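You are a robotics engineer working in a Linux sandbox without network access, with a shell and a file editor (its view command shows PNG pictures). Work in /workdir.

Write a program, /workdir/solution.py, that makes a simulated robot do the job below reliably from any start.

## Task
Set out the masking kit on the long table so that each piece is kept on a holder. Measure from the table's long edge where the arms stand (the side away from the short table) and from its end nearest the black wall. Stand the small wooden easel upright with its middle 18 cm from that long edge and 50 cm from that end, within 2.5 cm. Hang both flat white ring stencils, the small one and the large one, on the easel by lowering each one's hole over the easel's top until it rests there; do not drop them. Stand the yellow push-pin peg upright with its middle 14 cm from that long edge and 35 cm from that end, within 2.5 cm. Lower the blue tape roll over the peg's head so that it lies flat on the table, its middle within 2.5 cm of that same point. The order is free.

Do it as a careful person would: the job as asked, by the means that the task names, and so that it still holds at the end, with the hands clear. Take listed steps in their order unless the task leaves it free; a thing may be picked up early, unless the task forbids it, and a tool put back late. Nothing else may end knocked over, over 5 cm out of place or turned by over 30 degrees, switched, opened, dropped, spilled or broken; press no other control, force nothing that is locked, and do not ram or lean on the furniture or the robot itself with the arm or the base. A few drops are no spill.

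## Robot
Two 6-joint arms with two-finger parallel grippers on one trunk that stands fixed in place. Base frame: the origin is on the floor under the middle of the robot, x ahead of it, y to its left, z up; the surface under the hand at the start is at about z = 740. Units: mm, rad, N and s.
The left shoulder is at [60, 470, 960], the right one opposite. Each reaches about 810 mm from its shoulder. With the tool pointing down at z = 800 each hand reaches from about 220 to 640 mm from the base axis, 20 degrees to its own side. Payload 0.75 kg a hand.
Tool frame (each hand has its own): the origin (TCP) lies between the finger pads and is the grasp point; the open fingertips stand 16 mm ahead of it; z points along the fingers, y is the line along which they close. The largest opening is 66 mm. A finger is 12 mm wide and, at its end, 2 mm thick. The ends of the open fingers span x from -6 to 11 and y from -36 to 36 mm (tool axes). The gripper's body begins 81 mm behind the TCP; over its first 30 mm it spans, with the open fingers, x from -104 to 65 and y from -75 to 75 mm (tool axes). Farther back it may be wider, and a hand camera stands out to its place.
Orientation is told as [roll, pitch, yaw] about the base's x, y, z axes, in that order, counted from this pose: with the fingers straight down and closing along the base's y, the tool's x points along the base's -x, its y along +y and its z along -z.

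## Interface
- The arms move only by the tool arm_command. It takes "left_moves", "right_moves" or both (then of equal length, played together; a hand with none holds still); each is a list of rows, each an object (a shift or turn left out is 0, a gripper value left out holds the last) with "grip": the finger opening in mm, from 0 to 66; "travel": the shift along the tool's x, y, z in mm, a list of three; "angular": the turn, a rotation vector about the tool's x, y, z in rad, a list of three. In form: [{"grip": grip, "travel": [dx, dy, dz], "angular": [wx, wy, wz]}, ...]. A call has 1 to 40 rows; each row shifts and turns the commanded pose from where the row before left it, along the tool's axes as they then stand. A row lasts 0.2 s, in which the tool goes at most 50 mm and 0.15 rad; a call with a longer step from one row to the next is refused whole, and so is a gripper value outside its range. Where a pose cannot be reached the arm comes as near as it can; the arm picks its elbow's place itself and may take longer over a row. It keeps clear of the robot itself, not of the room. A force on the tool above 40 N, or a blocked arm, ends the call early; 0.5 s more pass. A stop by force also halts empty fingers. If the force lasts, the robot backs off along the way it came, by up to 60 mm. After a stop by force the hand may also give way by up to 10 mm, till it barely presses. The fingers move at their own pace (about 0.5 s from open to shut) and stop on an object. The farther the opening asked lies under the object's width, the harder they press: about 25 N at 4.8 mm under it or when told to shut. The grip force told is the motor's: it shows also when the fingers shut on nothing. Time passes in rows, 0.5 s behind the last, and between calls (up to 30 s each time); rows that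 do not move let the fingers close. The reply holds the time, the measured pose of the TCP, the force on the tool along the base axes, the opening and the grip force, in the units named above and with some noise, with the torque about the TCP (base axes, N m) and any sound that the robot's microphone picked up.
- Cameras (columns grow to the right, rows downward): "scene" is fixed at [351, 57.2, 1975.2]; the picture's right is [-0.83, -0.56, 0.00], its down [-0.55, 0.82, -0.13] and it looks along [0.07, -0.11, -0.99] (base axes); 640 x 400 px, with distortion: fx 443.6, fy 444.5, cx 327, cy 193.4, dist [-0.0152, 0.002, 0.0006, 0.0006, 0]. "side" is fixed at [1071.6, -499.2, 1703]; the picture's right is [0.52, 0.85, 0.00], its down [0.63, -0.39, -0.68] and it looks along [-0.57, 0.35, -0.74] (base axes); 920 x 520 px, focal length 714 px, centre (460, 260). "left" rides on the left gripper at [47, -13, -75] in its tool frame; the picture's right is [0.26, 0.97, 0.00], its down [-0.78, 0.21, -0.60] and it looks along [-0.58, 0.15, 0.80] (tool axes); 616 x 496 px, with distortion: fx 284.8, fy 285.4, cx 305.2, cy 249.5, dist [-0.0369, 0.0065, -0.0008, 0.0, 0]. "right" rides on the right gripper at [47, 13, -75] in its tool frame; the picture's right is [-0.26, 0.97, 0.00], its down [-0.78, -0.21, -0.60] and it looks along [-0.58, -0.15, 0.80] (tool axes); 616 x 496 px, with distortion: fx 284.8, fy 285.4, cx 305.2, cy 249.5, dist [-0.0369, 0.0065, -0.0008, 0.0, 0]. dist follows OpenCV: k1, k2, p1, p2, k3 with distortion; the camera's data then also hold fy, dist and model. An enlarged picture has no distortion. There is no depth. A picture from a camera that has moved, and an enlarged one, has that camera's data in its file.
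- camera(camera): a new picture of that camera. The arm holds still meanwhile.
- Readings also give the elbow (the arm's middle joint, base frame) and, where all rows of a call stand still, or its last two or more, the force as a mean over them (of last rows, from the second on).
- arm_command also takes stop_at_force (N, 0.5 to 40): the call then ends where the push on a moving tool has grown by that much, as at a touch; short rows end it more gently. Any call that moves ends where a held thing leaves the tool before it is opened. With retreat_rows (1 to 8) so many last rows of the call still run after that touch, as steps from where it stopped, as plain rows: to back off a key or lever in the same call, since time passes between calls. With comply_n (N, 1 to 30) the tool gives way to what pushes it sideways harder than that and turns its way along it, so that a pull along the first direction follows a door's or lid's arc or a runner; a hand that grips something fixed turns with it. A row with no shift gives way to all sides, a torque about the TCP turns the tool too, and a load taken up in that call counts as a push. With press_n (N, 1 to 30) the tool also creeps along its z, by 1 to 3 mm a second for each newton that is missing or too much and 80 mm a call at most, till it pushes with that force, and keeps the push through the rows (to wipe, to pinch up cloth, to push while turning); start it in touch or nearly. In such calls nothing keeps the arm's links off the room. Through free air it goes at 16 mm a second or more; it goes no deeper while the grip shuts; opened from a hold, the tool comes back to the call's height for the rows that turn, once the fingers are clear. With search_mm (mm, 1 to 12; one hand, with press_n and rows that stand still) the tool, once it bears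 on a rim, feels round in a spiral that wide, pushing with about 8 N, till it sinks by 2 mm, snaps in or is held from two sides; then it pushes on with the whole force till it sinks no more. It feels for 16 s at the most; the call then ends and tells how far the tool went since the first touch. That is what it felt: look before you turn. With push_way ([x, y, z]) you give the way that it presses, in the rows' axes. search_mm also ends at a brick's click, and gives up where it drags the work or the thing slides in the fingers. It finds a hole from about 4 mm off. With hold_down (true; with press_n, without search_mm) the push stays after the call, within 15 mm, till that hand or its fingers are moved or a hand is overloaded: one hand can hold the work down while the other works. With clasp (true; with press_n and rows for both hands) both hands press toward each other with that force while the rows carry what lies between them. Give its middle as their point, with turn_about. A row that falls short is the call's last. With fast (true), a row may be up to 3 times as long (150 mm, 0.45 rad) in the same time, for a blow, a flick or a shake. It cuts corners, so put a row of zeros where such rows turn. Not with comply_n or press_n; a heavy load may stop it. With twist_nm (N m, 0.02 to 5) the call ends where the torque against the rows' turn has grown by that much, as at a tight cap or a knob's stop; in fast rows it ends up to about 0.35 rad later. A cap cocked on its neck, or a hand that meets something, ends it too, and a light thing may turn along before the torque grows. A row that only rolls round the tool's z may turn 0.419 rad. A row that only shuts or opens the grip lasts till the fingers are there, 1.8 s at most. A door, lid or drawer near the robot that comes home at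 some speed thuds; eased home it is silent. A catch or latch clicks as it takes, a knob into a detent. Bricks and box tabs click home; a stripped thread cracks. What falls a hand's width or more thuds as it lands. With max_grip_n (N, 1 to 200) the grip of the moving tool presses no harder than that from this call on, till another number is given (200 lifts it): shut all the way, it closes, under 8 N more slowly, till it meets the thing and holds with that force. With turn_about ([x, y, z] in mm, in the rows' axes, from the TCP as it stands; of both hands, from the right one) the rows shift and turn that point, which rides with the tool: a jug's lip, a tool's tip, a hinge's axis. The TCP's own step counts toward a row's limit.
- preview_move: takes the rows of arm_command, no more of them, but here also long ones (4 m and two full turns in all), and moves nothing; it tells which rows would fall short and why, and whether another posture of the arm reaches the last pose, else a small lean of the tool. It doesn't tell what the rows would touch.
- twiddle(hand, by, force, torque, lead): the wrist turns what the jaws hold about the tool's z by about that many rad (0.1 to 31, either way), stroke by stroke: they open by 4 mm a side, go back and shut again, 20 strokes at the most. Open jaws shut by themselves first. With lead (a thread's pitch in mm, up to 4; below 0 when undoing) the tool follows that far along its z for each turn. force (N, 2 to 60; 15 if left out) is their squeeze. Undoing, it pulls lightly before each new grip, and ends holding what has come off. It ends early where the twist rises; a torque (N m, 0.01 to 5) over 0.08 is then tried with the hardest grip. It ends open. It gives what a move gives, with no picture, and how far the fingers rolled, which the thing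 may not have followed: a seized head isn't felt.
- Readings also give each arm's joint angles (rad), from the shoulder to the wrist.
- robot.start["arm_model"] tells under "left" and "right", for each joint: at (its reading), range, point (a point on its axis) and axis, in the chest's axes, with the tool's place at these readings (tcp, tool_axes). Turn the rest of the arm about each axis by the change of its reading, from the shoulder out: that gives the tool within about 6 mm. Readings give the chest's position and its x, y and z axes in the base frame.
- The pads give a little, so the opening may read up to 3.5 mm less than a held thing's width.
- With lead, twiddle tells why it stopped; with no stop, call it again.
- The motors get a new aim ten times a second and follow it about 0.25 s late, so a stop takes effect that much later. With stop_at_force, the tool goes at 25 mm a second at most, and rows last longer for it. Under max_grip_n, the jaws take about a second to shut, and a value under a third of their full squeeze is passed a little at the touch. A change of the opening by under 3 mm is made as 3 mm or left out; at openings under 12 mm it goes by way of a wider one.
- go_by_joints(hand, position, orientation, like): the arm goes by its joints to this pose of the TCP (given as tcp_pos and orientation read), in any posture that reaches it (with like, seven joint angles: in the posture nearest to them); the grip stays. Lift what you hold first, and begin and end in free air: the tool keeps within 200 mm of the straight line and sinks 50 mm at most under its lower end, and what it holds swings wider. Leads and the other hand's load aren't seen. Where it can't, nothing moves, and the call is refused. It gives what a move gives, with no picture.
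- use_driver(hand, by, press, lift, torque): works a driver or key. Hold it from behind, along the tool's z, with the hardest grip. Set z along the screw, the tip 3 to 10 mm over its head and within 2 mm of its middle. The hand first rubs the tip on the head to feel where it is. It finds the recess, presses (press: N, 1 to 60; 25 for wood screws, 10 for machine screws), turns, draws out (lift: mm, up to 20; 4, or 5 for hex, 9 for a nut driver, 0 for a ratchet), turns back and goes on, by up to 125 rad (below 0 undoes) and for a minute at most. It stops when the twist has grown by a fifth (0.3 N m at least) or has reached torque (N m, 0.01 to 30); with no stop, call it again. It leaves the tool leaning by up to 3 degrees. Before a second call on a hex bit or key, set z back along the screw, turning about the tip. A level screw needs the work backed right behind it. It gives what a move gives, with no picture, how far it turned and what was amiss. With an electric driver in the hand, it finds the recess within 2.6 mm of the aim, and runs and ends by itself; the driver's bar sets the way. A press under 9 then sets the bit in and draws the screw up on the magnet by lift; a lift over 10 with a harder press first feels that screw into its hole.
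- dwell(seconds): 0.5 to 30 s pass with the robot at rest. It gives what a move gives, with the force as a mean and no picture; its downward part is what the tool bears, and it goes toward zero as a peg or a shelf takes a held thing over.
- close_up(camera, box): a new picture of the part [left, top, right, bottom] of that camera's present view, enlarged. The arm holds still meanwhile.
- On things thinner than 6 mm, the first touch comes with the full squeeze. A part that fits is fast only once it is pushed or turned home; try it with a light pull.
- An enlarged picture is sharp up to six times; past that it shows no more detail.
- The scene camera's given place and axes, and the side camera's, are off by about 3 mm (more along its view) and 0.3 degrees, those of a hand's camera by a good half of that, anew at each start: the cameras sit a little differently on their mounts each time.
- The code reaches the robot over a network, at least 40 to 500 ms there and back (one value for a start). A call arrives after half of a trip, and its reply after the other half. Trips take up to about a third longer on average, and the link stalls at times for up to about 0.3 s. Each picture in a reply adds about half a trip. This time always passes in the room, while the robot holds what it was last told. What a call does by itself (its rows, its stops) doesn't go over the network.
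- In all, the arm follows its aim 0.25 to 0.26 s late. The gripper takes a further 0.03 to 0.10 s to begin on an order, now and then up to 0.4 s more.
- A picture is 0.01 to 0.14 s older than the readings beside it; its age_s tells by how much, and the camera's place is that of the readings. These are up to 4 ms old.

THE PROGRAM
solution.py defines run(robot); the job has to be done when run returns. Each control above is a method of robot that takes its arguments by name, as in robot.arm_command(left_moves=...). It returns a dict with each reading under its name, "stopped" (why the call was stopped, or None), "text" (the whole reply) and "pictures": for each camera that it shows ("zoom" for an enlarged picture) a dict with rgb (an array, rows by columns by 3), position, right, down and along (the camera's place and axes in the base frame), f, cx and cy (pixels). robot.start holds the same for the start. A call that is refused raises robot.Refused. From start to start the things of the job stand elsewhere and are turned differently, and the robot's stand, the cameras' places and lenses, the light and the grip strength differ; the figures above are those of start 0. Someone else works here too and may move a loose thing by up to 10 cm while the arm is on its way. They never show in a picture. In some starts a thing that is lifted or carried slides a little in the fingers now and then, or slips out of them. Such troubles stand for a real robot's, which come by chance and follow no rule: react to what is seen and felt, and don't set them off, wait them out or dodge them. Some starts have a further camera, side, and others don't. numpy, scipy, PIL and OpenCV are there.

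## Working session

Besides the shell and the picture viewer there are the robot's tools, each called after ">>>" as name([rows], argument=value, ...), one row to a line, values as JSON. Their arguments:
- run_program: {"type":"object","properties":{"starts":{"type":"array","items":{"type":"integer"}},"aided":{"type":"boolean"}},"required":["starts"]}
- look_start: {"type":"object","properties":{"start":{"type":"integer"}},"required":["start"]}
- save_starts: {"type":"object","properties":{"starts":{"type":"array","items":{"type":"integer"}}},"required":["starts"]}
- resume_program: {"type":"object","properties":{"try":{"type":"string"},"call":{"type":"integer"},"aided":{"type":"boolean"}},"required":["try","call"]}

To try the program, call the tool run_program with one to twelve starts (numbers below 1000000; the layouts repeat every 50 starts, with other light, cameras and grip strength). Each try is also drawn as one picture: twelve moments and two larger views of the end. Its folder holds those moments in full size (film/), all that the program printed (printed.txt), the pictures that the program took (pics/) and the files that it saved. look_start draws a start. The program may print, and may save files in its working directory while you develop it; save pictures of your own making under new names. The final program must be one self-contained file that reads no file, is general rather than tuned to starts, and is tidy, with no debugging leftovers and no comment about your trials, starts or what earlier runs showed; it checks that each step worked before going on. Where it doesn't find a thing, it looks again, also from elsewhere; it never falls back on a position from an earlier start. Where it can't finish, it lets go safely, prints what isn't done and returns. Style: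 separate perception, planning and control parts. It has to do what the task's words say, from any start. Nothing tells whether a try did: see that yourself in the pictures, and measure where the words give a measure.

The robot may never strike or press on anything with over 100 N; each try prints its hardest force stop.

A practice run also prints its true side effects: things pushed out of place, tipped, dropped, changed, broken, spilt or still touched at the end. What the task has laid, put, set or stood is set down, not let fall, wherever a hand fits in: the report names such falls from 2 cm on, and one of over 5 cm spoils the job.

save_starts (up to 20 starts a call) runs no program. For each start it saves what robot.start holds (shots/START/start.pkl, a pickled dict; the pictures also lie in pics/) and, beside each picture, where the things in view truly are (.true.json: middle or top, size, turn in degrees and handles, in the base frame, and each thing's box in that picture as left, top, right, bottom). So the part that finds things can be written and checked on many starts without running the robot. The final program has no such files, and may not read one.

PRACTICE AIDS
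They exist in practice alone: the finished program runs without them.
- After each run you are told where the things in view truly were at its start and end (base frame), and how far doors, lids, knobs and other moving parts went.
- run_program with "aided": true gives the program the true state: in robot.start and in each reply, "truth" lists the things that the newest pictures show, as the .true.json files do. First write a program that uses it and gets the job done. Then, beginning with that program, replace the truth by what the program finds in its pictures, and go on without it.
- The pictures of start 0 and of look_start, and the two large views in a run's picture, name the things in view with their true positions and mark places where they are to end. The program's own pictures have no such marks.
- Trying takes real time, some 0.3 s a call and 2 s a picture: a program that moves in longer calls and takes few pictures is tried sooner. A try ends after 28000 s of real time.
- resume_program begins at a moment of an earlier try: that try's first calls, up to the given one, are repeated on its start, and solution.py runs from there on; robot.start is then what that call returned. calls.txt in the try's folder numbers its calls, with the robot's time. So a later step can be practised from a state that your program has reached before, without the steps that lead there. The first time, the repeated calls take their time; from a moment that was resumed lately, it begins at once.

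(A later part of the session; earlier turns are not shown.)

```bash
cd /workdir && mkdir -p viz && python3 -c "
import cv2, numpy as np
for k in range(0,30,6):
    ims=[cv2.resize(cv2.imread(f'shots/{i}/pics/000_scene.png'),(640,400)) for i in range(k,k+6)]
    for j,im in enumerate(ims): cv2.putText(im,str(k+j),(5,20),0,0.7,(0,0,255),2)
    cv2.imwrite(f'viz/scene_{k}.png',np.vstack([np.hstack(ims[0:2]),np.hstack(ims[2:4]),np.hstack(ims[4:6])]))
"
```

```text
(no output)
```

View /workdir/viz/scene_0.png

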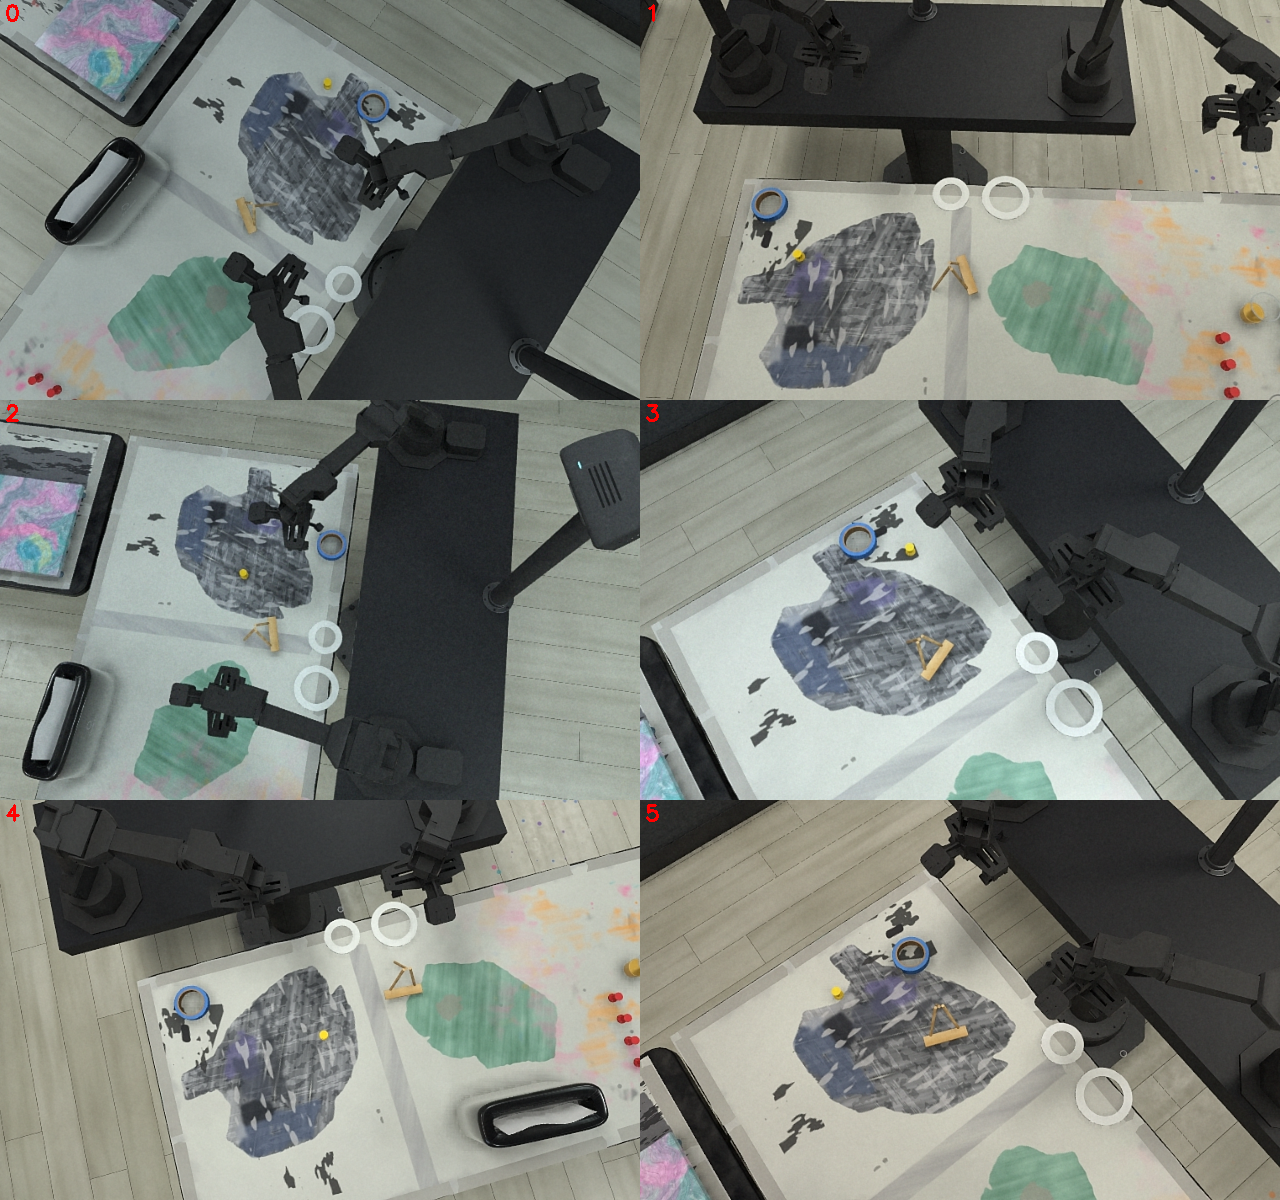

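View /workdir/viz/scene_6.png

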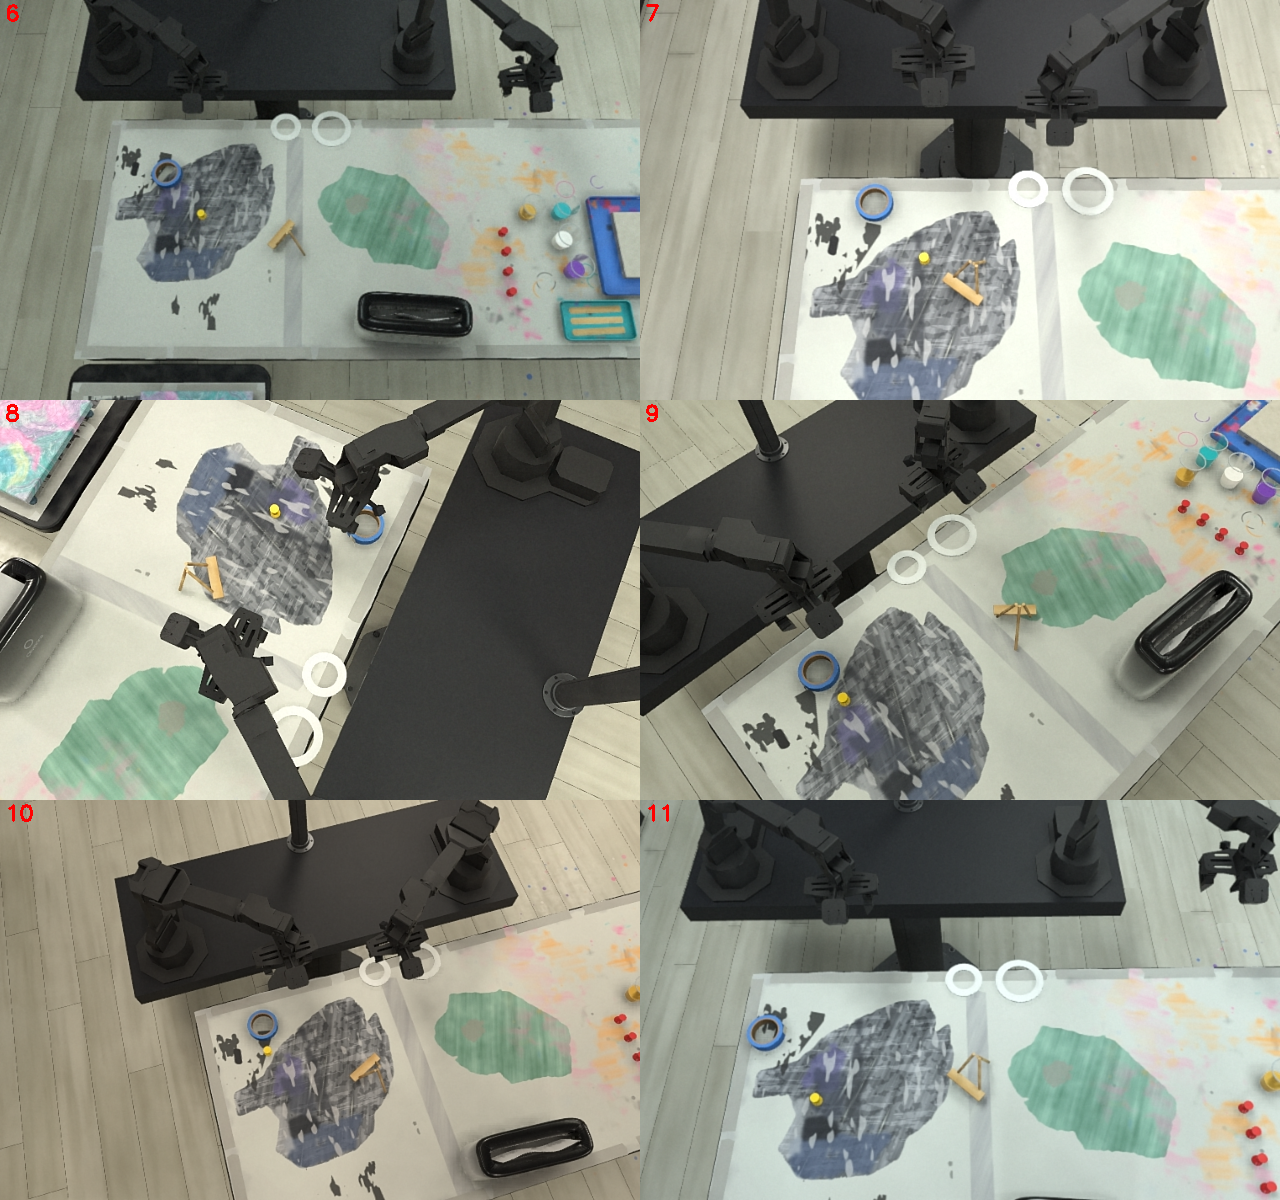

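View /workdir/viz/scene_12.png

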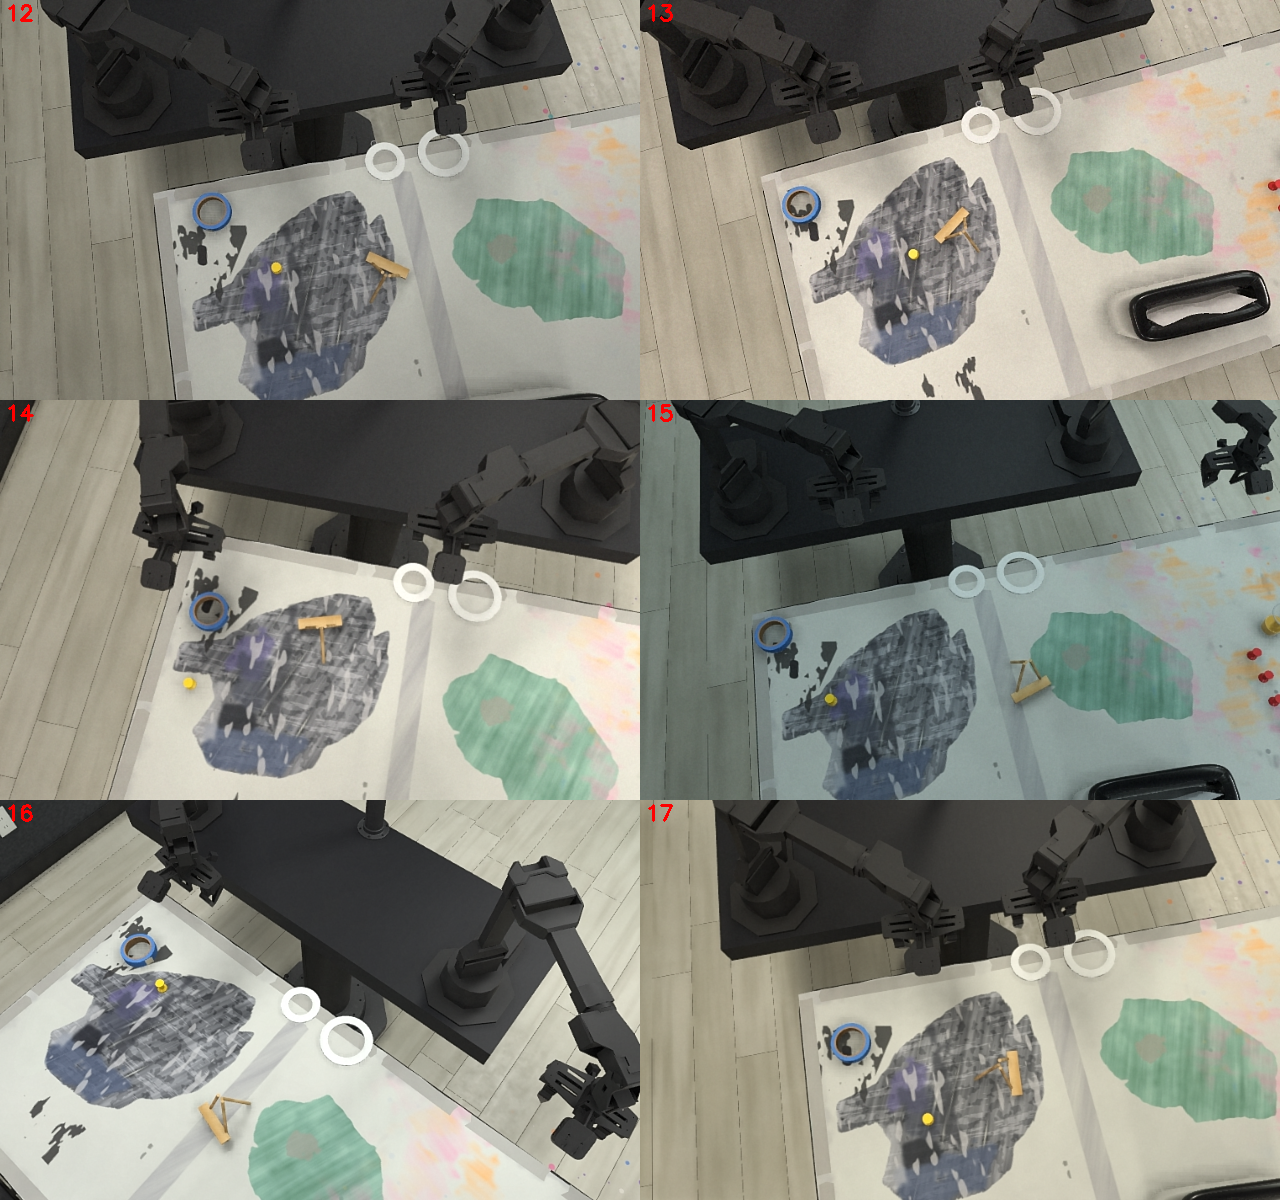

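```bash
cd /workdir && cat > solution.py <<'EOF'
import numpy as np, cv2, pickle, time
from scipy.spatial.transform import Rotation as Rot
R0=np.diag([-1.,1,-1])
def rot(o): return Rot.from_euler('xyz',o).as_matrix()@R0
def proj(p,X):
    d=np.array(X,float)-p['position']
    x,y,z=d@p['right'],d@p['down'],d@p['along']
    return p['cx']+p['f']*x/z,p['cy']+p['f']*y/z
def run(robot):
    s=robot.start
    print(dir(robot))
    T={t['name']+str(int(t['size'][0])):t for t in s['truth']} if isinstance(s['truth'],list) else None
    print(s['truth'])
    for cam,h in (('side',45),('scene',30)):
        for X in ([559,72,810],[260,111,742],[265,260,742],[609,-330,755],[465,-347,752]):
            u,v=proj(s['pictures'][cam],X)
            t=time.time()
            r=robot.close_up(camera=cam,box=[int(u-h*1.4),int(v-h*1.2),int(u+h*1.4),int(v+h*1.2)])
            z=r['pictures']['zoom']
            print(cam,X,{k:(v if k!='rgb' else v.shape) for k,v in z.items()},list(r.keys()),r['text'],time.time()-t)
    def show(r):
        print(r['time'],r['right_tcp_pos'],r['right_orientation'],r['right_wrist_force'],r['right_finger_gap'],r['stopped'],list(r.get('pictures',{})))
    r=robot.arm_command(right_moves=[{'travel':[0,0,0]}]);show(r);print(r['text'])
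    for i in range(3):
        r=robot.arm_command(right_moves=[{'travel':[0,0,0]}]);show(r)
    for d in ([-50,0,0],[-50,0,0],[0,0,50],[0,0,5],[0,0,5],[0,0,-5],[0,0,-5],[0,0,-5],[0,5,0],[0,5,0],[0,-5,0],[0,-5,0],[0,-5,0]):
        r=robot.arm_command(right_moves=[{'travel':d}]);print(d);show(r)
    r=robot.dwell(seconds=1);show(r)
    r=robot.preview_move(right_moves=[{'travel':[-500,0,100]}]);print(r)
EOF
```

```text
(no output)
```

>>> run_program(starts=[0], aided=true)

```text
start 0: the program ran to its end; ended at 20 s after 29 calls; force stops 0; side effects: none; picture: runs/003_start0/film.png
truly, at the start (base frame, mm): mini easel middle [559.0, 72.0, 810.0], turned 147.0 degrees; long table far end top [605.0, 5.0, 740.0], turned -90.0 degrees; circle stencil middle [260.0, 111.0, 742.0], turned 180.0 degrees; circle stencil middle [265.0, 260.0, 742.0], turned 180.0 degrees; canvas riser middle [609.0, -330.0, 755.0], turned 159.0 degrees; masking tape roll middle [465.0, -347.0, 752.0], turned 90.0 degrees
truly, at the end (base frame, mm): mini easel middle [559.0, 72.0, 810.0], turned 147.0 degrees; long table far end top [605.0, 5.0, 740.0], turned -90.0 degrees; circle stencil middle [260.0, 111.0, 742.0], turned 180.0 degrees; circle stencil middle [265.0, 260.0, 742.0], turned 180.0 degrees; canvas riser middle [609.0, -330.0, 755.0], turned 159.0 degrees; masking tape roll middle [465.0, -347.0, 752.0], turned 90.0 degrees
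.009, 0.009, 0.002] [-1.9, -1.6, -1.0] 66.0 None []
[-50, 0, 0]
7.2 [375.1, -131.7, 992.8] [-0.005, 0.009, 0.002] [-12.4, -13.5, -6.0] 66.0 None []
[-50, 0, 0]
8.1 [425.6, -130.7, 993.0] [-0.005, 0.011, 0.002] [-15.2, -15.0, -6.5] 66.0 None []
[0, 0, 50]
8.9 [428.3, -128.9, 949.1] [0.002, 0.003, 0.002] [3.8, 3.0, 5.2] 66.0 None []
[0, 0, 5]
9.8 [428.1, -129.0, 941.8] [0.0, 0.003, 0.0] [4.4, 4.4, 6.4] 66.0 None []
[0, 0, 5]
10.7 [428.3, -128.8, 938.3] [0.004, 0.002, 0.0] [4.4, 3.8, 5.9] 66.0 None []
[0, 0, -5]
11.6 [426.9, -130.2, 937.9] [-0.003, 0.009, 0.0] [-14.0, -13.2, -4.1] 66.0 None []
[0, 0, -5]
12.5 [426.7, -130.5, 940.5] [-0.007, 0.012, 0.0] [-14.5, -13.5, -6.1] 66.0 None []
[0, 0, -5]
13.4 [426.4, -130.8, 943.1] [-0.009, 0.014, 0.0] [-13.8, -12.5, -5.1] 66.0 None []
[0, 5, 0]
14.2 [427.5, -127.7, 948.2] [-0.003, 0.009, 0.002] [-15.5, -16.0, -5.5] 66.0 None []
[0, 5, 0]
15.1 [428.6, -122.8, 948.8] [-0.003, 0.009, 0.0] [-16.2, -15.9, -5.8] 66.0 None []
[0, -5, 0]
16.0 [428.5, -123.4, 946.4] [-0.005, 0.01, 0.002] [7.4, 7.9, 5.3] 66.0 None []
[0, -5, 0]
16.9 [428.0, -128.0, 940.6] [-0.016, 0.021, 0.002] [12.5, 12.5, 3.5] 66.0 None []
[0, -5, 0]
17.9 [427.8, -133.7, 933.6] [-0.024, 0.029, 0.0] [17.5, 16.8, 1.6] 66.0 None []
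19.5 [427.7, -134.1, 933.5] [-0.025, 0.031, 0.0] [16.4, 16.5, 1.3] 66.0 None []
{'stopped': None, 'text': 'right hand would fall short: row 1 (row 1: the arm is stretched; short by 401.0 mm and 0.0 rad; no clear posture reaches the last pose from here)', 'right hand would fall short': 'row 1 (row 1: the arm is stretched; short by 401.0 mm and 0.0 rad; no clear posture reaches the last pose from here)', 'truth': [{'name': 'mini easel', 'centre': [559.0, 72.0, 810.0], 'size': [100.0, 104.0, 144.0], 'yaw': 147.0, 'tilt': 0, 'foot_top_z': [739.0, 882.0]}, {'name': 'long table far end', 'top': [605.0, 5.0, 740.0], 'size': [840.0, 660.0], 'yaw': -90.0}, {'name': 'circle stencil', 'centre': [260.0, 111.0, 742.0], 'size': [102.0, 97.0, 4.0], 'yaw': 180.0, 'tilt': 0, 'foot_top_z': [740.0, 744.0]}, {'name': 'circle stencil', 'centre': [265.0, 260.0, 742.0], 'size': [132.0, 126.0, 4.0], 'yaw': 180.0, 'tilt': 0, 'foot_top_z': [740.0, 744.0]}, {'name': 'canvas riser', 'centre': [609.0, -330.0, 755.0], 'size': [24.0, 24.0, 30.0], 'yaw': 159.0, 'tilt': 0, 'foot_top_z': [740.0, 770.0]}, {'name': 'masking tape roll', 'centre': [465.0, -347.0, 752.0], 'size': [92.0, 88.0, 24.0], 'yaw': 90.0, 'tilt': 0, 'foot_top_z': [740.0, 764.0]}], 'pictures': {}}
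```

```bash
cd /workdir && ls runs/003_start0 runs/003_start0/*/; cut -c1-700 runs/003_start0/printed.txt | head -120; head -20 runs/003_start0/calls.txt | cut -c1-300
```

```text
runs/003_start0:
calls.txt
film
film.png
pics
printed.txt
solution.py

runs/003_start0/film/:
00_0s.png
01_0s.png
02_5s.png
03_5s.png
04_5s.png
05_11s.png
06_11s.png
07_16s.png
08_16s.png
09_16s.png
10_20s.png
11_20s.png

runs/003_start0/pics/:
000_left.json
000_left.png
000_right.json
000_right.png
000_scene.json
000_scene.png
000_side.json
000_side.png
001_zoom.json
001_zoom.png
002_zoom.json
002_zoom.png
003_zoom.json
003_zoom.png
004_zoom.json
004_zoom.png
005_zoom.json
005_zoom.png
006_zoom.json
006_zoom.png
007_zoom.json
007_zoom.png
008_zoom.json
008_zoom.png
009_zoom.json
009_zoom.png
010_zoom.json
010_zoom.png
['Refused', '__class__', '__delattr__', '__dict__', '__dir__', '__doc__', '__eq__', '__firstlineno__', '__format__', '__ge__', '__getattr__', '__getattribute__', '__getstate__', '__gt__', '__hash__', '__init__', '__init_subclass__', '__le__', '__lt__', '__module__', '__ne__', '__new__', '__reduce__', '__reduce_ex__', '__repr__', '__setattr__', '__sizeof__', '__static_attributes__', '__str__', '__subclasshook__', '__weakref__', '_answer', '_n', 'start']
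[{'name': 'mini easel', 'centre': [559.0, 72.0, 810.0], 'size': [100.0, 104.0, 144.0], 'yaw': 147.0, 'tilt': 0, 'foot_top_z': [739.0, 882.0]}, {'name': 'long table far end', 'top': [605.0, 5.0, 740.0], 'size': [840.0, 660.0], 'yaw': -90.0}, {'name': 'circle stencil', 'centre': [260.0, 111.0, 742.0], 'size': [102.0, 97.0, 4.0], 'yaw': 180.0, 'tilt': 0, 'foot_top_z': [740.0, 744.0]}, {'name': 'circle stencil', 'centre': [265.0, 260.0, 742.0], 'size': [132.0, 126.0, 4.0], 'yaw': 180.0, 'tilt': 0, 'foot_top_z': [740.0, 744.0]}, {'name': 'canvas riser', 'centre': [609.0, -330.0, 755.0], 'size': [24.0, 24.0, 30.0], 'yaw': 159.0, 'tilt': 0, 'foot_top_z': [740.0, 770.0]}, {'name': 'masking tape roll
side [559, 72, 810] {'position': array([1071.6, -499.2, 1703. ]), 'right': array([0.5248, 0.8512, 0.    ]), 'down': array([ 0.6278, -0.387 , -0.6754]), 'along': array([-0.5749,  0.3544, -0.7375]), 'f': 3439.4, 'cx': -185.2, 'cy': 81.9, 'age_s': 0.121, 'rgb': (520, 920, 3)} ['stopped', 'text', '4.82 times; it has an f, cx and cy of its own', 'truth', 'pictures'] 4.82 times; it has an f, cx and cy of its own 1.6678273677825928
side [260, 111, 742] {'position': array([1071.6, -499.2, 1703. ]), 'right': array([0.5248, 0.8512, 0.    ]), 'down': array([ 0.6278, -0.387 , -0.6754]), 'along': array([-0.5749,  0.3544, -0.7375]), 'f': 3439.4, 'cx': 233.7, 'cy': 500.7, 'age_s': 0.11, 'rgb': (520, 920, 3)} ['stopped', 'text', '4.82 times; it has an f, cx and cy of its own', 'truth', 'pictures'] 4.82 times; it has an f, cx and cy of its own 1.3433585166931152
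side [265, 260, 742] {'position': array([1071.6, -499.2, 1703. ]), 'right': array([0.5248, 0.8512, 0.    ]), 'down': array([ 0.6278, -0.387 , -0.6754]), 'along': array([-0.5749,  0.3544, -0.7375]), 'f': 3439.4, 'cx': -69.6, 'cy': 621.1, 'age_s': 0.099, 'rgb': (520, 920, 3)} ['stopped', 'text', '4.82 times; it has an f, cx and cy of its own', 'truth', 'pictures'] 4.82 times; it has an f, cx and cy of its own 1.2341272830963135
side [609, -330, 755] {'position': array([1071.6, -499.2, 1703. ]), 'right': array([0.5248, 0.8512, 0.    ]), 'down': array([ 0.6278, -0.387 , -0.6754]), 'along': array([-0.5749,  0.3544, -0.7375]), 'f': 3439.4, 'cx': 792.2, 'cy': -693.3, 'age_s': 0.122, 'rgb': (520, 920, 3)} ['stopped', 'text', '4.82 times; it has an f, cx and cy of its own', 'truth', 'pictures'] 4.82 times; it has an f, cx and cy of its own 1.2521917819976807
side [465, -347, 752] {'position': array([1071.6, -499.2, 1703. ]), 'right': array([0.5248, 0.8512, 0.    ]), 'down': array([ 0.6278, -0.387 , -0.6754]), 'along': array([-0.5749,  0.3544, -0.7375]), 'f': 3439.4, 'cx': 1052.2, 'cy': -370.7, 'age_s': 0.101, 'rgb': (520, 920, 3)} ['stopped', 'text', '4.82 times; it has an f, cx and cy of its own', 'truth', 'pictures'] 4.82 times; it has an f, cx and cy of its own 1.4729576110839844
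scene [559, 72, 810] {'position': array([ 351. ,   57.2, 1975.2]), 'right': array([-0.8307, -0.5567,  0.    ]), 'down': array([-0.5519,  0.8235, -0.1314]), 'along': array([ 0.0731, -0.1091, -0.9913]), 'f': 2444.7, 'cx': 700.7, 'cy': 96.0, 'age_s': 0.109, 'rgb': (397, 640, 3)} ['stopped', 'text', '5.51 times; it has an f, cx and cy of its own', 'truth', 'pictures'] 5.51 times; it has an f, cx and cy of its own 1.113138198852539
scene [260, 111, 742] {'position': array([ 351. ,   57.2, 1975.2]), 'right': array([-0.8307, -0.5567,  0.    ]), 'down': array([-0.5519,  0.8235, -0.1314]), 'along': array([ 0.0731, -0.1091, -0.9913]), 'f': 2447.6, 'cx': 231.6, 'cy': -317.5, 'age_s': 0.122, 'rgb': (397, 640, 3)} ['stopped', 'text', '5.52 times; it has an f, cx and cy of its own', 'truth', 'pictures'] 5.52 times; it has an f, cx and cy of its own 1.0842680931091309
scene [265, 260, 742] {'position': array([ 351. ,   57.2, 1975.2]), 'right': array([-0.8307, -0.5567,  0.    ]), 'down': array([-0.5519,  0.8235, -0.1314]), 'along': array([ 0.0731, -0.1091, -0.9913]), 'f': 2439.0, 'cx': 408.3, 'cy': -568.7, 'age_s': 0.114, 'rgb': (397, 640, 3)} ['stopped', 'text', '5.50 times; it has an f, cx and cy of its own', 'truth', 'pictures'] 5.50 times; it has an f, cx and cy of its own 1.0592069625854492
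scene [609, -330, 755] {'position': array([ 351. ,   57.2, 1975.2]), 'right': array([-0.8307, -0.5567,  0.    ]), 'down': array([-0.5519,  0.8235, -0.1314]), 'along': array([ 0.0731, -0.1091, -0.9913]), 'f': 2439.0, 'cx': 320.1, 'cy': 777.7, 'age_s': 0.094, 'rgb': (397, 640, 3)} ['stopped', 'text', '5.50 times; it has an f, cx and cy of its own', 'truth', 'pictures'] 5.50 times; it has an f, cx and cy of its own 1.0035643577575684
scene [465, -347, 752] {'position': array([ 351. ,   57.2, 1975.2]), 'right': array([-0.8307, -0.5567,  0.    ]), 'down': array([-0.5519,  0.8235, -0.1314]), 'along': array([ 0.0731, -0.1091, -0.9913]), 'f': 2441.9, 'cx': 71.9, 'cy': 657.2, 'age_s': 0.106, 'rgb': (397, 640, 3)} ['stopped', 'text', '5.50 times; it has an f, cx and cy of its own', 'truth', 'pictures'] 5.50 times; it has an f, cx and cy of its own 1.0084266662597656
3.7 [329.3, -130.4, 991.5] [-0.009, 0.009, 0.002] [-3.3, -4.3, -2.9] 66.0 None []
time: 3.7
left_tcp_pos: [380.3, 174.2, 991.6]
left_orientation: [0.011, 0.011, -0.002]
left_wrist_force: [-4.6, 3.7, -2.8]
left_mean force: [-4.76, 4.0, -3.3]
left_torque: [-0.13, -0.25, 0.05]
left_finger_gap: 66.0
left_grip_force: 0.0
left_joint angles: [0.745, 0.284, 0.0, 1.419, 0.0, 1.452, 0.744]
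left_elbow: [164.0, 373.9, 1231.1]
right_tcp_pos: [329.3, -130.4, 991.5]
right_orientation: [-0.009, 0.009, 0.002]
right_wrist_force: [-3.3, -4.3, -2.9]
right_mean force: [-3.16, -3.08, -2.28]
right_torque: [0.19, -0.26, -0.02]
right_finger_gap: 66.0
right_grip_force: 0.1
right_joint angles: [0.901, 0.274, 0.0, 1.435, 0.002, 1.445, 0.897]
right_elbow: [145.8, -361.1, 1233.1]
right joints allow a turn about the tool's z of: [2.094, -3.84]
chest position: [0.0, 0.0, 960.0]
chest axes: [[1.0, 0.0, 0.0], [0.0, 1.0, 0.0], [0.0, 0.0, 1.0]]
4.5 [329.4, -130.4, 991.6] [-0.009, 0.009, 0.002] [-2.8, -2.7, -1.5] 66.0 None []
5.4 [329.4, -130.4, 991.6] [-0.009, 0.009, 0.002] [-2.5, -2.4, -2.0] 66.0 None []
6.3 [329.4, -130.4, 991.7] [-0.009, 0.009, 0.002] [-1.9, -1.6, -1.0] 66.0 None []
[-50, 0, 0]
7.2 [375.1, -131.7, 992.8] [-0.005, 0.009, 0.002] [-12.4, -13.5, -6.0] 66.0 None []
[-50, 0, 0]
8.1 [425.6, -130.7, 993.0] [-0.005, 0.011, 0.002] [-15.2, -15.0, -6.5] 66.0 None []
[0, 0, 50]
8.9 [428.3, -128.9, 949.1] [0.002, 0.003, 0.002] [3.8, 3.0, 5.2] 66.0 None []
[0, 0, 5]
9.8 [428.1, -129.0, 941.8] [0.0, 0.003, 0.0] [4.4, 4.4, 6.4] 66.0 None []
[0, 0, 5]
10.7 [428.3, -128.8, 938.3] [0.004, 0.002, 0.0] [4.4, 3.8, 5.9] 66.0 None []
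[0, 0, -5]
11.6 [426.9, -130.2, 937.9] [-0.003, 0.009, 0.0] [-14.0, -13.2, -4.1] 66.0 None []
[0, 0, -5]
12.5 [426.7, -130.5, 940.5] [-0.007, 0.012, 0.0] [-14.5, -13.5, -6.1] 66.0 None []
[0, 0, -5]
13.4 [426.4, -130.8, 943.1] [-0.009, 0.014, 0.0] [-13.8, -12.5, -5.1] 66.0 None []
[0, 5, 0]
14.2 [427.5, -127.7, 948.2] [-0.003, 0.009, 0.002] [-15.5, -16.0, -5.5] 66.0 None []
[0, 5, 0]
15.1 [428.6, -122.8, 948.8] [-0.003, 0.009, 0.0] [-16.2, -15.9, -5.8] 66.0 None []
[0, -5, 0]
16.0 [428.5, -123.4, 946.4] [-0.005, 0.01, 0.002] [7.4, 7.9, 5.3] 66.0 None []
[0, -5, 0]
16.9 [428.0, -128.0, 940.6] [-0.016, 0.021, 0.002] [12.5, 12.5, 3.5] 66.0 None []
[0, -5, 0]
17.9 [427.8, -133.7, 933.6] [-0.024, 0.029, 0.0] [17.5, 16.8, 1.6] 66.0 None []
19.5 [427.7, -134.1, 933.5] [-0.025, 0.031, 0.0] [16.4, 16.5, 1.3] 66.0 None []
{'stopped': None, 'text': 'right hand would fall short: row 1 (row 1: the arm is stretched; short by 401.0 mm and 0.0 rad; no clear posture reaches the last pose from here)', 'right hand would fall short': 'row 1 (row 1: the arm is stretched; short by 401.0 mm and 0.0 rad; no clear posture reaches the last pose from here)', 'truth': [{'name': 'mini easel', 'centre': [559.0, 72.0, 810.0], 'size': [100.0, 104.0, 144.0], 'yaw': 147.0, 'tilt': 0, 'foot_top_z': [739.0, 882.0]}, {'name': 'long table far end', 'top': [605.0, 5.0, 740.0], 'size': [840.0, 660.0], 'yaw': -90.0}, {'name': 'circle stencil', 'centre': [260.0, 111.0, 742.0], 'size': [102.0, 97.0, 4.0], 'yaw': 180.0, 'tilt': 0, 'foot_top_z
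1 0.2 s close_up
2 0.5 s close_up
3 0.8 s close_up
4 1.0 s close_up
5 1.3 s close_up
6 1.6 s close_up
7 1.9 s close_up
8 2.1 s close_up
9 2.4 s close_up
10 2.7 s close_up
11 3.7 s arm_command
12 4.5 s arm_command
13 5.4 s arm_command
14 6.3 s arm_command
15 7.2 s arm_command
16 8.1 s arm_command
17 8.9 s arm_command
18 9.8 s arm_command
19 10.7 s arm_command
20 11.6 s arm_command
```

```bash
cd /workdir && python3 -c "
import cv2, numpy as np
d='runs/003_start0/pics/'
ims=[cv2.imread(d+f'{i:03d}_zoom.png') for i in range(1,11)]
a=[im[:,160:760] for im in ims[:5]]
b=[cv2.resize(im[:,90:550],(600,520)) for im in ims[5:]]
cv2.imwrite('viz/a.png',np.vstack([np.hstack([a[0],a[3],a[4]]),np.hstack([b[0],b[3],b[4]])]))
cv2.imwrite('viz/b.png',np.vstack([np.hstack([a[1],a[2]]),np.hstack([b[1],b[2]])]))
"
```

```text
(no output)
```

View /workdir/viz/a.png

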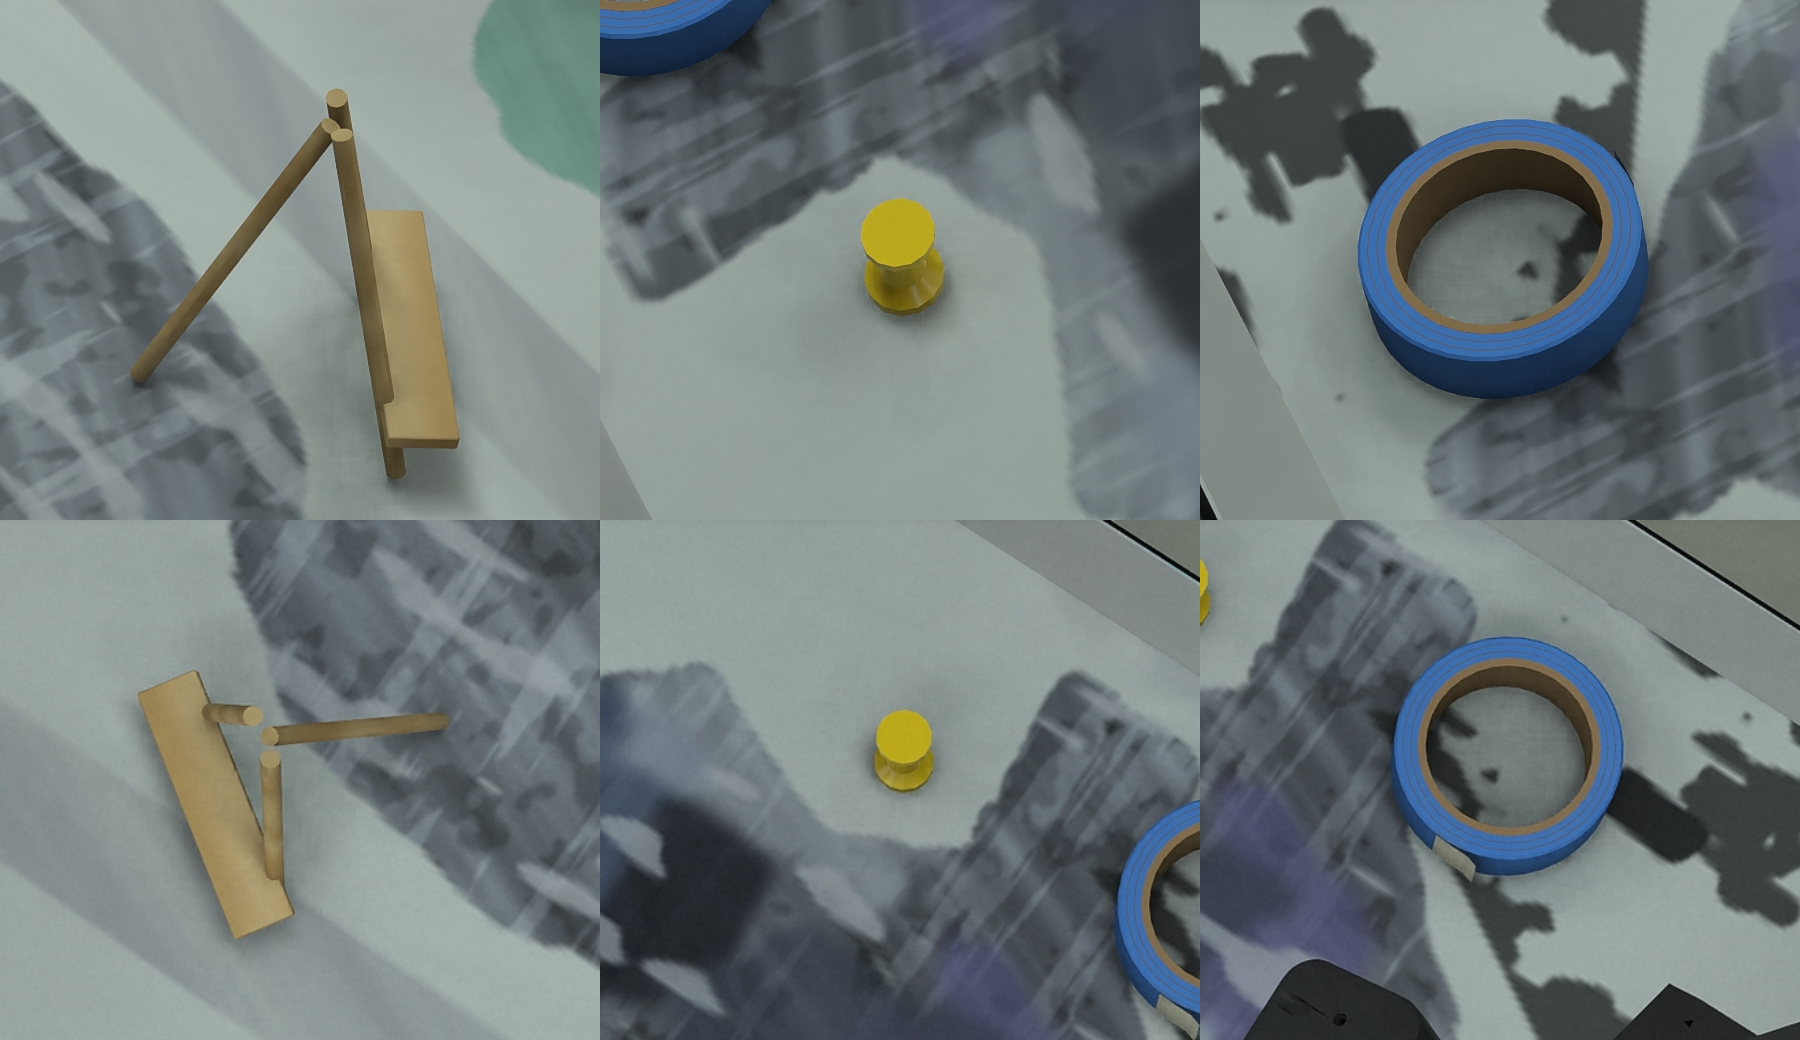

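View /workdir/viz/b.png

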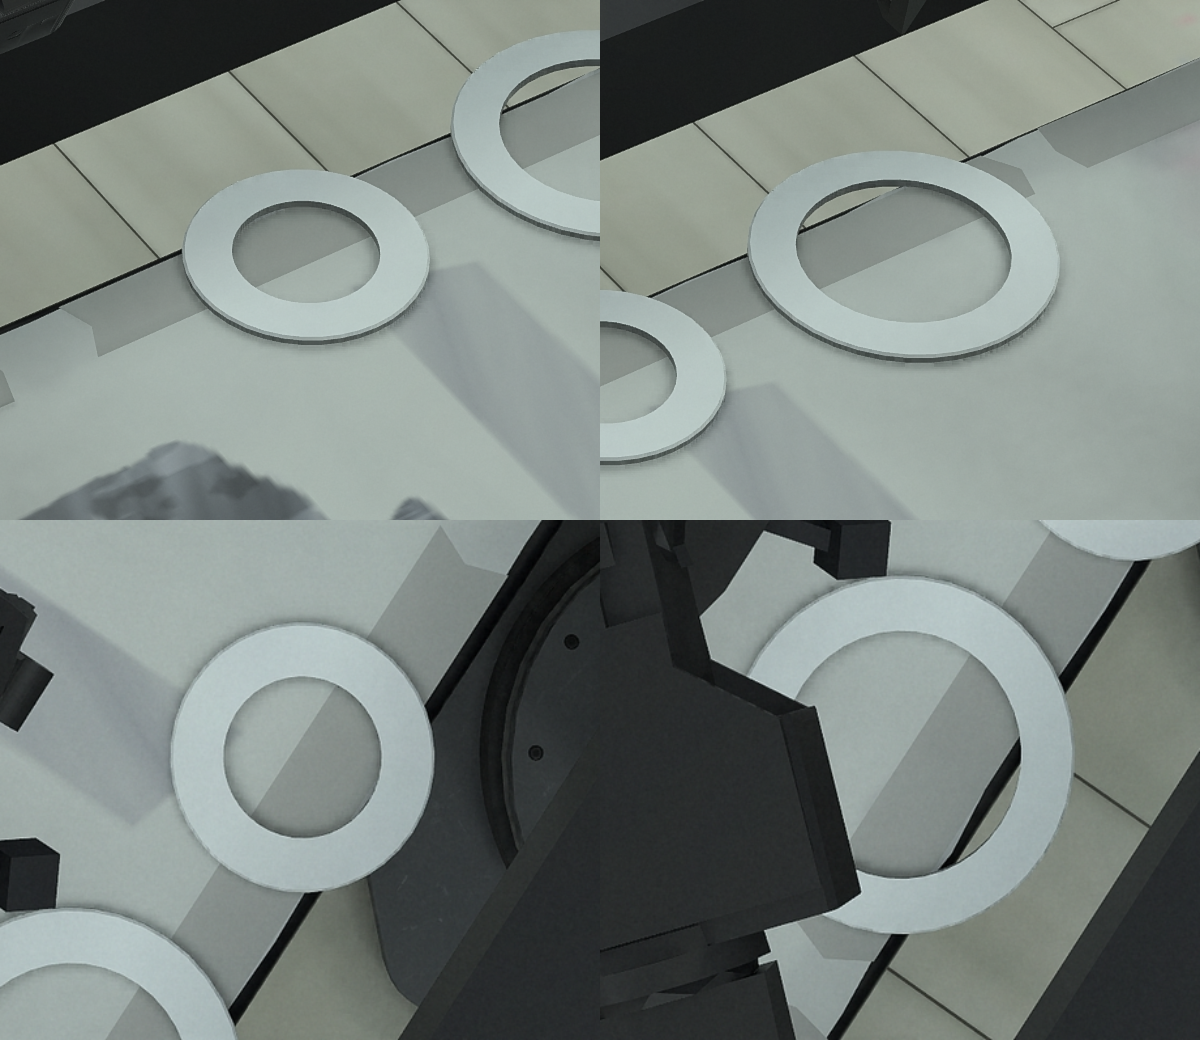

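```bash
cd /workdir && cat > tri.py <<'EOF'
import json, numpy as np
def cam(f):
    j=json.load(open(f)); return {k:(np.array(v) if isinstance(v,list) else v) for k,v in j.items()}
def ray(c,u,v):
    d=c['along']+c['right']*(u-c['cx'])/c['f']+c['down']*(v-c['cy'])/c['f']; return c['position'],d/np.linalg.norm(d)
def tri(r1,r2):
    A=np.zeros((3,3));b=np.zeros(3)
    for o,d in (r1,r2):
        M=np.eye(3)-np.outer(d,d);A+=M;b+=M@o
    X=np.linalg.solve(A,b); return X,np.linalg.norm(np.cross(X-r1[0],r1[1]))*2
d='runs/003_start0/pics/'
a=cam(d+'001_zoom.json');b=cam(d+'006_zoom.json')
def A(u,v): return ray(a,u+160,v)
def B(u,v): return ray(b,u*460/600+90,(v-520)*397/520)
P={'topA':((337,98),(271,759)),'topB':((342,135),(253,716)),'topBack':((329,126),(269,736)),'footBack':((138,378),(444,720)),
'l1':((422,211),(236,938)),'l2':((459,439),(138,694)),'l3':((386,438),(196,671)),'legB_ledge':((386,399),(208,712))}
yaw=np.radians(147);R=np.array([[np.cos(yaw),-np.sin(yaw),0],[np.sin(yaw),np.cos(yaw),0],[0,0,1]])
for k,(p,q) in P.items():
    X,e=tri(A(*p),B(*q)); print(k,X.round(1),round(e,1),(R.T@(X-[559,72,740])).round(1))
o,dd=A(396,474); X=o+dd*(740-o[2])/dd[2]; print('footB',(R.T@(X-[559,72,740])).round(1))
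o,dd=A(138,378); X=o+dd*(740-o[2])/dd[2]; print('footBack',(R.T@(X-[559,72,740])).round(1))
EOF
python3 tri.py
```

```text
topA [558.8  70.8 892.1] 2.0 [ -0.5   1.1 152.1]
topB [572.2  62.  892.4] 1.7 [-16.5   1.2 152.4]
topBack [564.4  64.4 887.8] 1.0 [ -8.7   3.4 147.8]
footBack [538.6  23.7 756.4] 3.5 [-9.2 51.6 16.4]
l1 [551.2 133.7 790.1] 2.5 [ 40.1 -47.5  50.1]
l2 [633.7  79.8 790.4] 2.2 [-58.4 -47.2  50.4]
l3 [620.6  60.5 789.6] 1.5 [-57.9 -23.8  49.6]
legB_ledge [608.1  70.7 789.7] 1.9 [-41.9 -25.6  49.7]
footB [-36.1 -38.4   0. ]
footBack [ 3.4 47.3  0. ]
```

```bash
cd /workdir && mkdir -p dev && cat > dev/lib0.py <<'EOF'
import numpy as np, cv2, pickle, time
from scipy.spatial.transform import Rotation as Rot
R0=np.diag([-1.,1,-1])
def pose(R,p):
    T=np.eye(4);T[:3,:3]=R;T[:3,3]=p;return T
def rv(v): return Rot.from_rotvec(v).as_matrix()
def logR(R): return Rot.from_matrix(R).as_rotvec()
def inv(T): return pose(T[:3,:3].T,-T[:3,:3].T@T[:3,3])
def read_pose(r,h): return pose(Rot.from_euler('xyz',r[h+'_orientation']).as_matrix()@R0,r[h+'_tcp_pos'])
J=[0,1,3,4,5,6]
class Kin:
    def __init__(s,start,h):
        m=start['arm_model'][h]
        C=pose(np.array(start['chest axes']).T,start['chest position'])
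        s.at=np.array(m['at'])[J];s.lim=np.array(m['range'])[J]
        s.pt=np.array(m['point'])[J]@C[:3,:3].T+C[:3,3]
        s.ax=np.array(m['axis'])[J]@C[:3,:3].T;s.ax/=np.linalg.norm(s.ax,axis=1)[:,None]
        s.T0=C@pose(Rot.from_matrix(np.array(m['tool_axes']).T).as_matrix(),m['tcp'])
        s.sh=s.pt[1]
    def fk(s,q,jac=False):
        T=np.eye(4);A=[];P=[]
        for a,p,d in zip(s.ax,s.pt,q-s.at):
            A.append(T[:3,:3]@a);P.append(T[:3,:3]@p+T[:3,3])
            R=cv2.Rodrigues(a*d)[0];T=T@pose(R,p-R@p)
        T=T@s.T0
        if not jac: return T
        A=np.array(A);P=np.array(P)
        return T,np.vstack([np.cross(A,T[:3,3]-P).T,A.T])
    def ik(s,T,q):
        q=q.copy()
        for i in range(60):
            F,Jm=s.fk(q,True)
            e=np.r_[T[:3,3]-F[:3,3],200*logR(T[:3,:3]@F[:3,:3].T)]
            if np.abs(e).max()<0.02: return q
            Jm[3:]*=200
            d=np.linalg.solve(Jm.T@Jm+25*np.eye(6),Jm.T@e)
            q=np.clip(q+d*min(1,0.4/np.abs(d).max()),s.lim[:,0],s.lim[:,1])
        return None
class Arm:
    def __init__(s,robot,h):
        s.robot=robot;s.h=h;s.kin=Kin(robot.start,h);s.r=robot.start;s.cmd=read_pose(s.r,h);s.log=[]
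    @property
    def q(s): return np.array(s.r[s.h+'_joint angles'])[J]
    @property
    def T(s): return read_pose(s.r,s.h)
    def aim(s,p,tilt=0,roll=0,az=None):
        if az is None: az=np.arctan2(p[1]-s.kin.sh[1],p[0]-s.kin.sh[0])
        return pose(rv([0,0,az])@rv([0,-np.radians(tilt),0])@R0@rv([0,0,np.radians(roll)]),p)
    def send(s,poses,grip=None,**kw):
        rows=[];c=s.cmd
        for T in poses:
            D=inv(c)@T;row={'travel':D[:3,3].tolist(),'angular':logR(D[:3,:3]).tolist()}
            if grip is not None: row['grip']=grip
            rows.append(row);c=T
        s.r=s.robot.arm_command(**{s.h+'_moves':rows},**kw);s.cmd=c
        s.log.append((c.copy(),{k:v for k,v in s.r.items() if k!='pictures'}))
        if s.r['stopped']: print('STOP',s.r['stopped'])
    def line(s,T,step=40,**kw):
        a=s.cmd;w=logR(a[:3,:3].T@T[:3,:3]);d=T[:3,3]-a[:3,3]
        n=max(1,int(np.ceil(max(np.linalg.norm(d)/step,np.linalg.norm(w)/0.14))))
        s.send([pose(a[:3,:3]@rv(w*k/n),a[:3,3]+d*k/n) for k in range(1,n+1)],**kw)
    def seed(s,T):
        q=s.kin.at.copy();sg=s.kin.ax[0][2]
        az=np.arctan2(T[1,3]-s.kin.sh[1],T[0,3]-s.kin.sh[0])
        q[0]=az*sg;q[1]=0.5;q[2]=1.2;q[3]=0;q[4]=1.2
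        best=None
        for r in (-2.5,-1.2,0,1.2,2.5):
            q[5]=r;e=np.linalg.norm(logR(s.kin.fk(q)[:3,:3].T@T[:3,:3]))
            if best is None or e<best[0]: best=(e,q.copy())
        return best[1]
    def joints(s,T,**kw):
        q1=s.kin.ik(T,s.seed(T));q0=s.kin.ik(s.cmd,s.q)
        if q1 is None: print('no ik');return False
        n=1
        while True:
            P=[s.kin.fk(q0+(q1-q0)*k/n) for k in range(n+1)]
            if all(np.linalg.norm(a[:3,3]-b[:3,3])<45 and np.linalg.norm(logR(a[:3,:3].T@b[:3,:3]))<0.14 for a,b in zip(P,P[1:])): break
            n+=1
        P=P[1:]
        for i in range(0,n,40): s.send(P[i:i+40],**kw)
        return True
def proj(p,X):
    d=np.array(X,float)-p['position']
    x,y,z=d@p['right'],d@p['down'],d@p['along']
    return p['cx']+p['f']*x/z,p['cy']+p['f']*y/z
def zoom(robot,cam,X,half):
    p=robot.start['pictures'][cam];H,W=p['rgb'].shape[:2]
    u,v=proj(p,X);a=half*W/H
    u=np.clip(u,a,W-a);v=np.clip(v,half,H-half)
    return robot.close_up(camera=cam,box=[int(u-a),int(v-half),int(u+a),int(v+half)])['pictures']['zoom']
EOF
cat > dev/exp1.py <<'EOF'
def run(robot):
    A={h:Arm(robot,h) for h in ('left','right')}
    out={'start':robot.start,'shots':[],'map':[]}
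    park={'left':[200,760,1050],'right':[200,-760,1050]}
    for h,a in A.items(): a.joints(a.aim(park[h]))
    for c in ('scene','side'): out[c]=robot.camera(camera=c)['pictures'][c]
    for box in ([0,0,320,200],[320,0,640,200],[0,200,320,400],[320,200,640,400],[160,100,480,300]):
        out['map'].append(robot.close_up(camera='scene',box=box)['pictures']['zoom'])
    rng=np.random.default_rng(1)
    for h,a in A.items():
        n=0
        while n<14:
            p=[rng.uniform(280,600),rng.uniform(-60,300) if h=='left' else rng.uniform(-380,0),rng.uniform(925,980)]
            T=a.aim(p,rng.uniform(-5,40),rng.choice([0,0,-60,60,-100,100,160,-160]))
            if a.kin.ik(T,a.seed(T)) is None: continue
            a.joints(T);n+=1
            r=robot.camera(camera=h)
            if n==1: print(list(r.keys()),r['text'])
            out['shots'].append((h,a.cmd.copy(),a.log[-1][1],r['pictures'][h]))
            print(h,(a.T[:3,3]-a.cmd[:3,3]).round(1),(a.kin.fk(a.q)[:3,3]-a.T[:3,3]).round(1),(a.q-a.kin.ik(a.cmd,a.q)).round(3),a.q.round(2),a.r[h+'_wrist_force'])
        if h=='left': a.joints(a.aim(park[h]))
    a=A['right']
    out['finger']=[]
    for roll in (0,90):
        T=a.aim([450,-200,950],0,roll,az=np.radians(148));
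        T=a.aim([450,-200,950],0,roll,az=np.radians(-32))
        a.joints(T,grip=20)
        out['finger'].append((a.log[-1][1],zoom(robot,'side',[450,-200,1010],100),zoom(robot,'scene',[450,-200,1010],70),robot.camera(camera='right')['pictures']['right']))
    pickle.dump(out,open('out.pkl','wb'))
EOF
cat dev/lib0.py dev/exp1.py > solution.py
```

```text
(no output)
```

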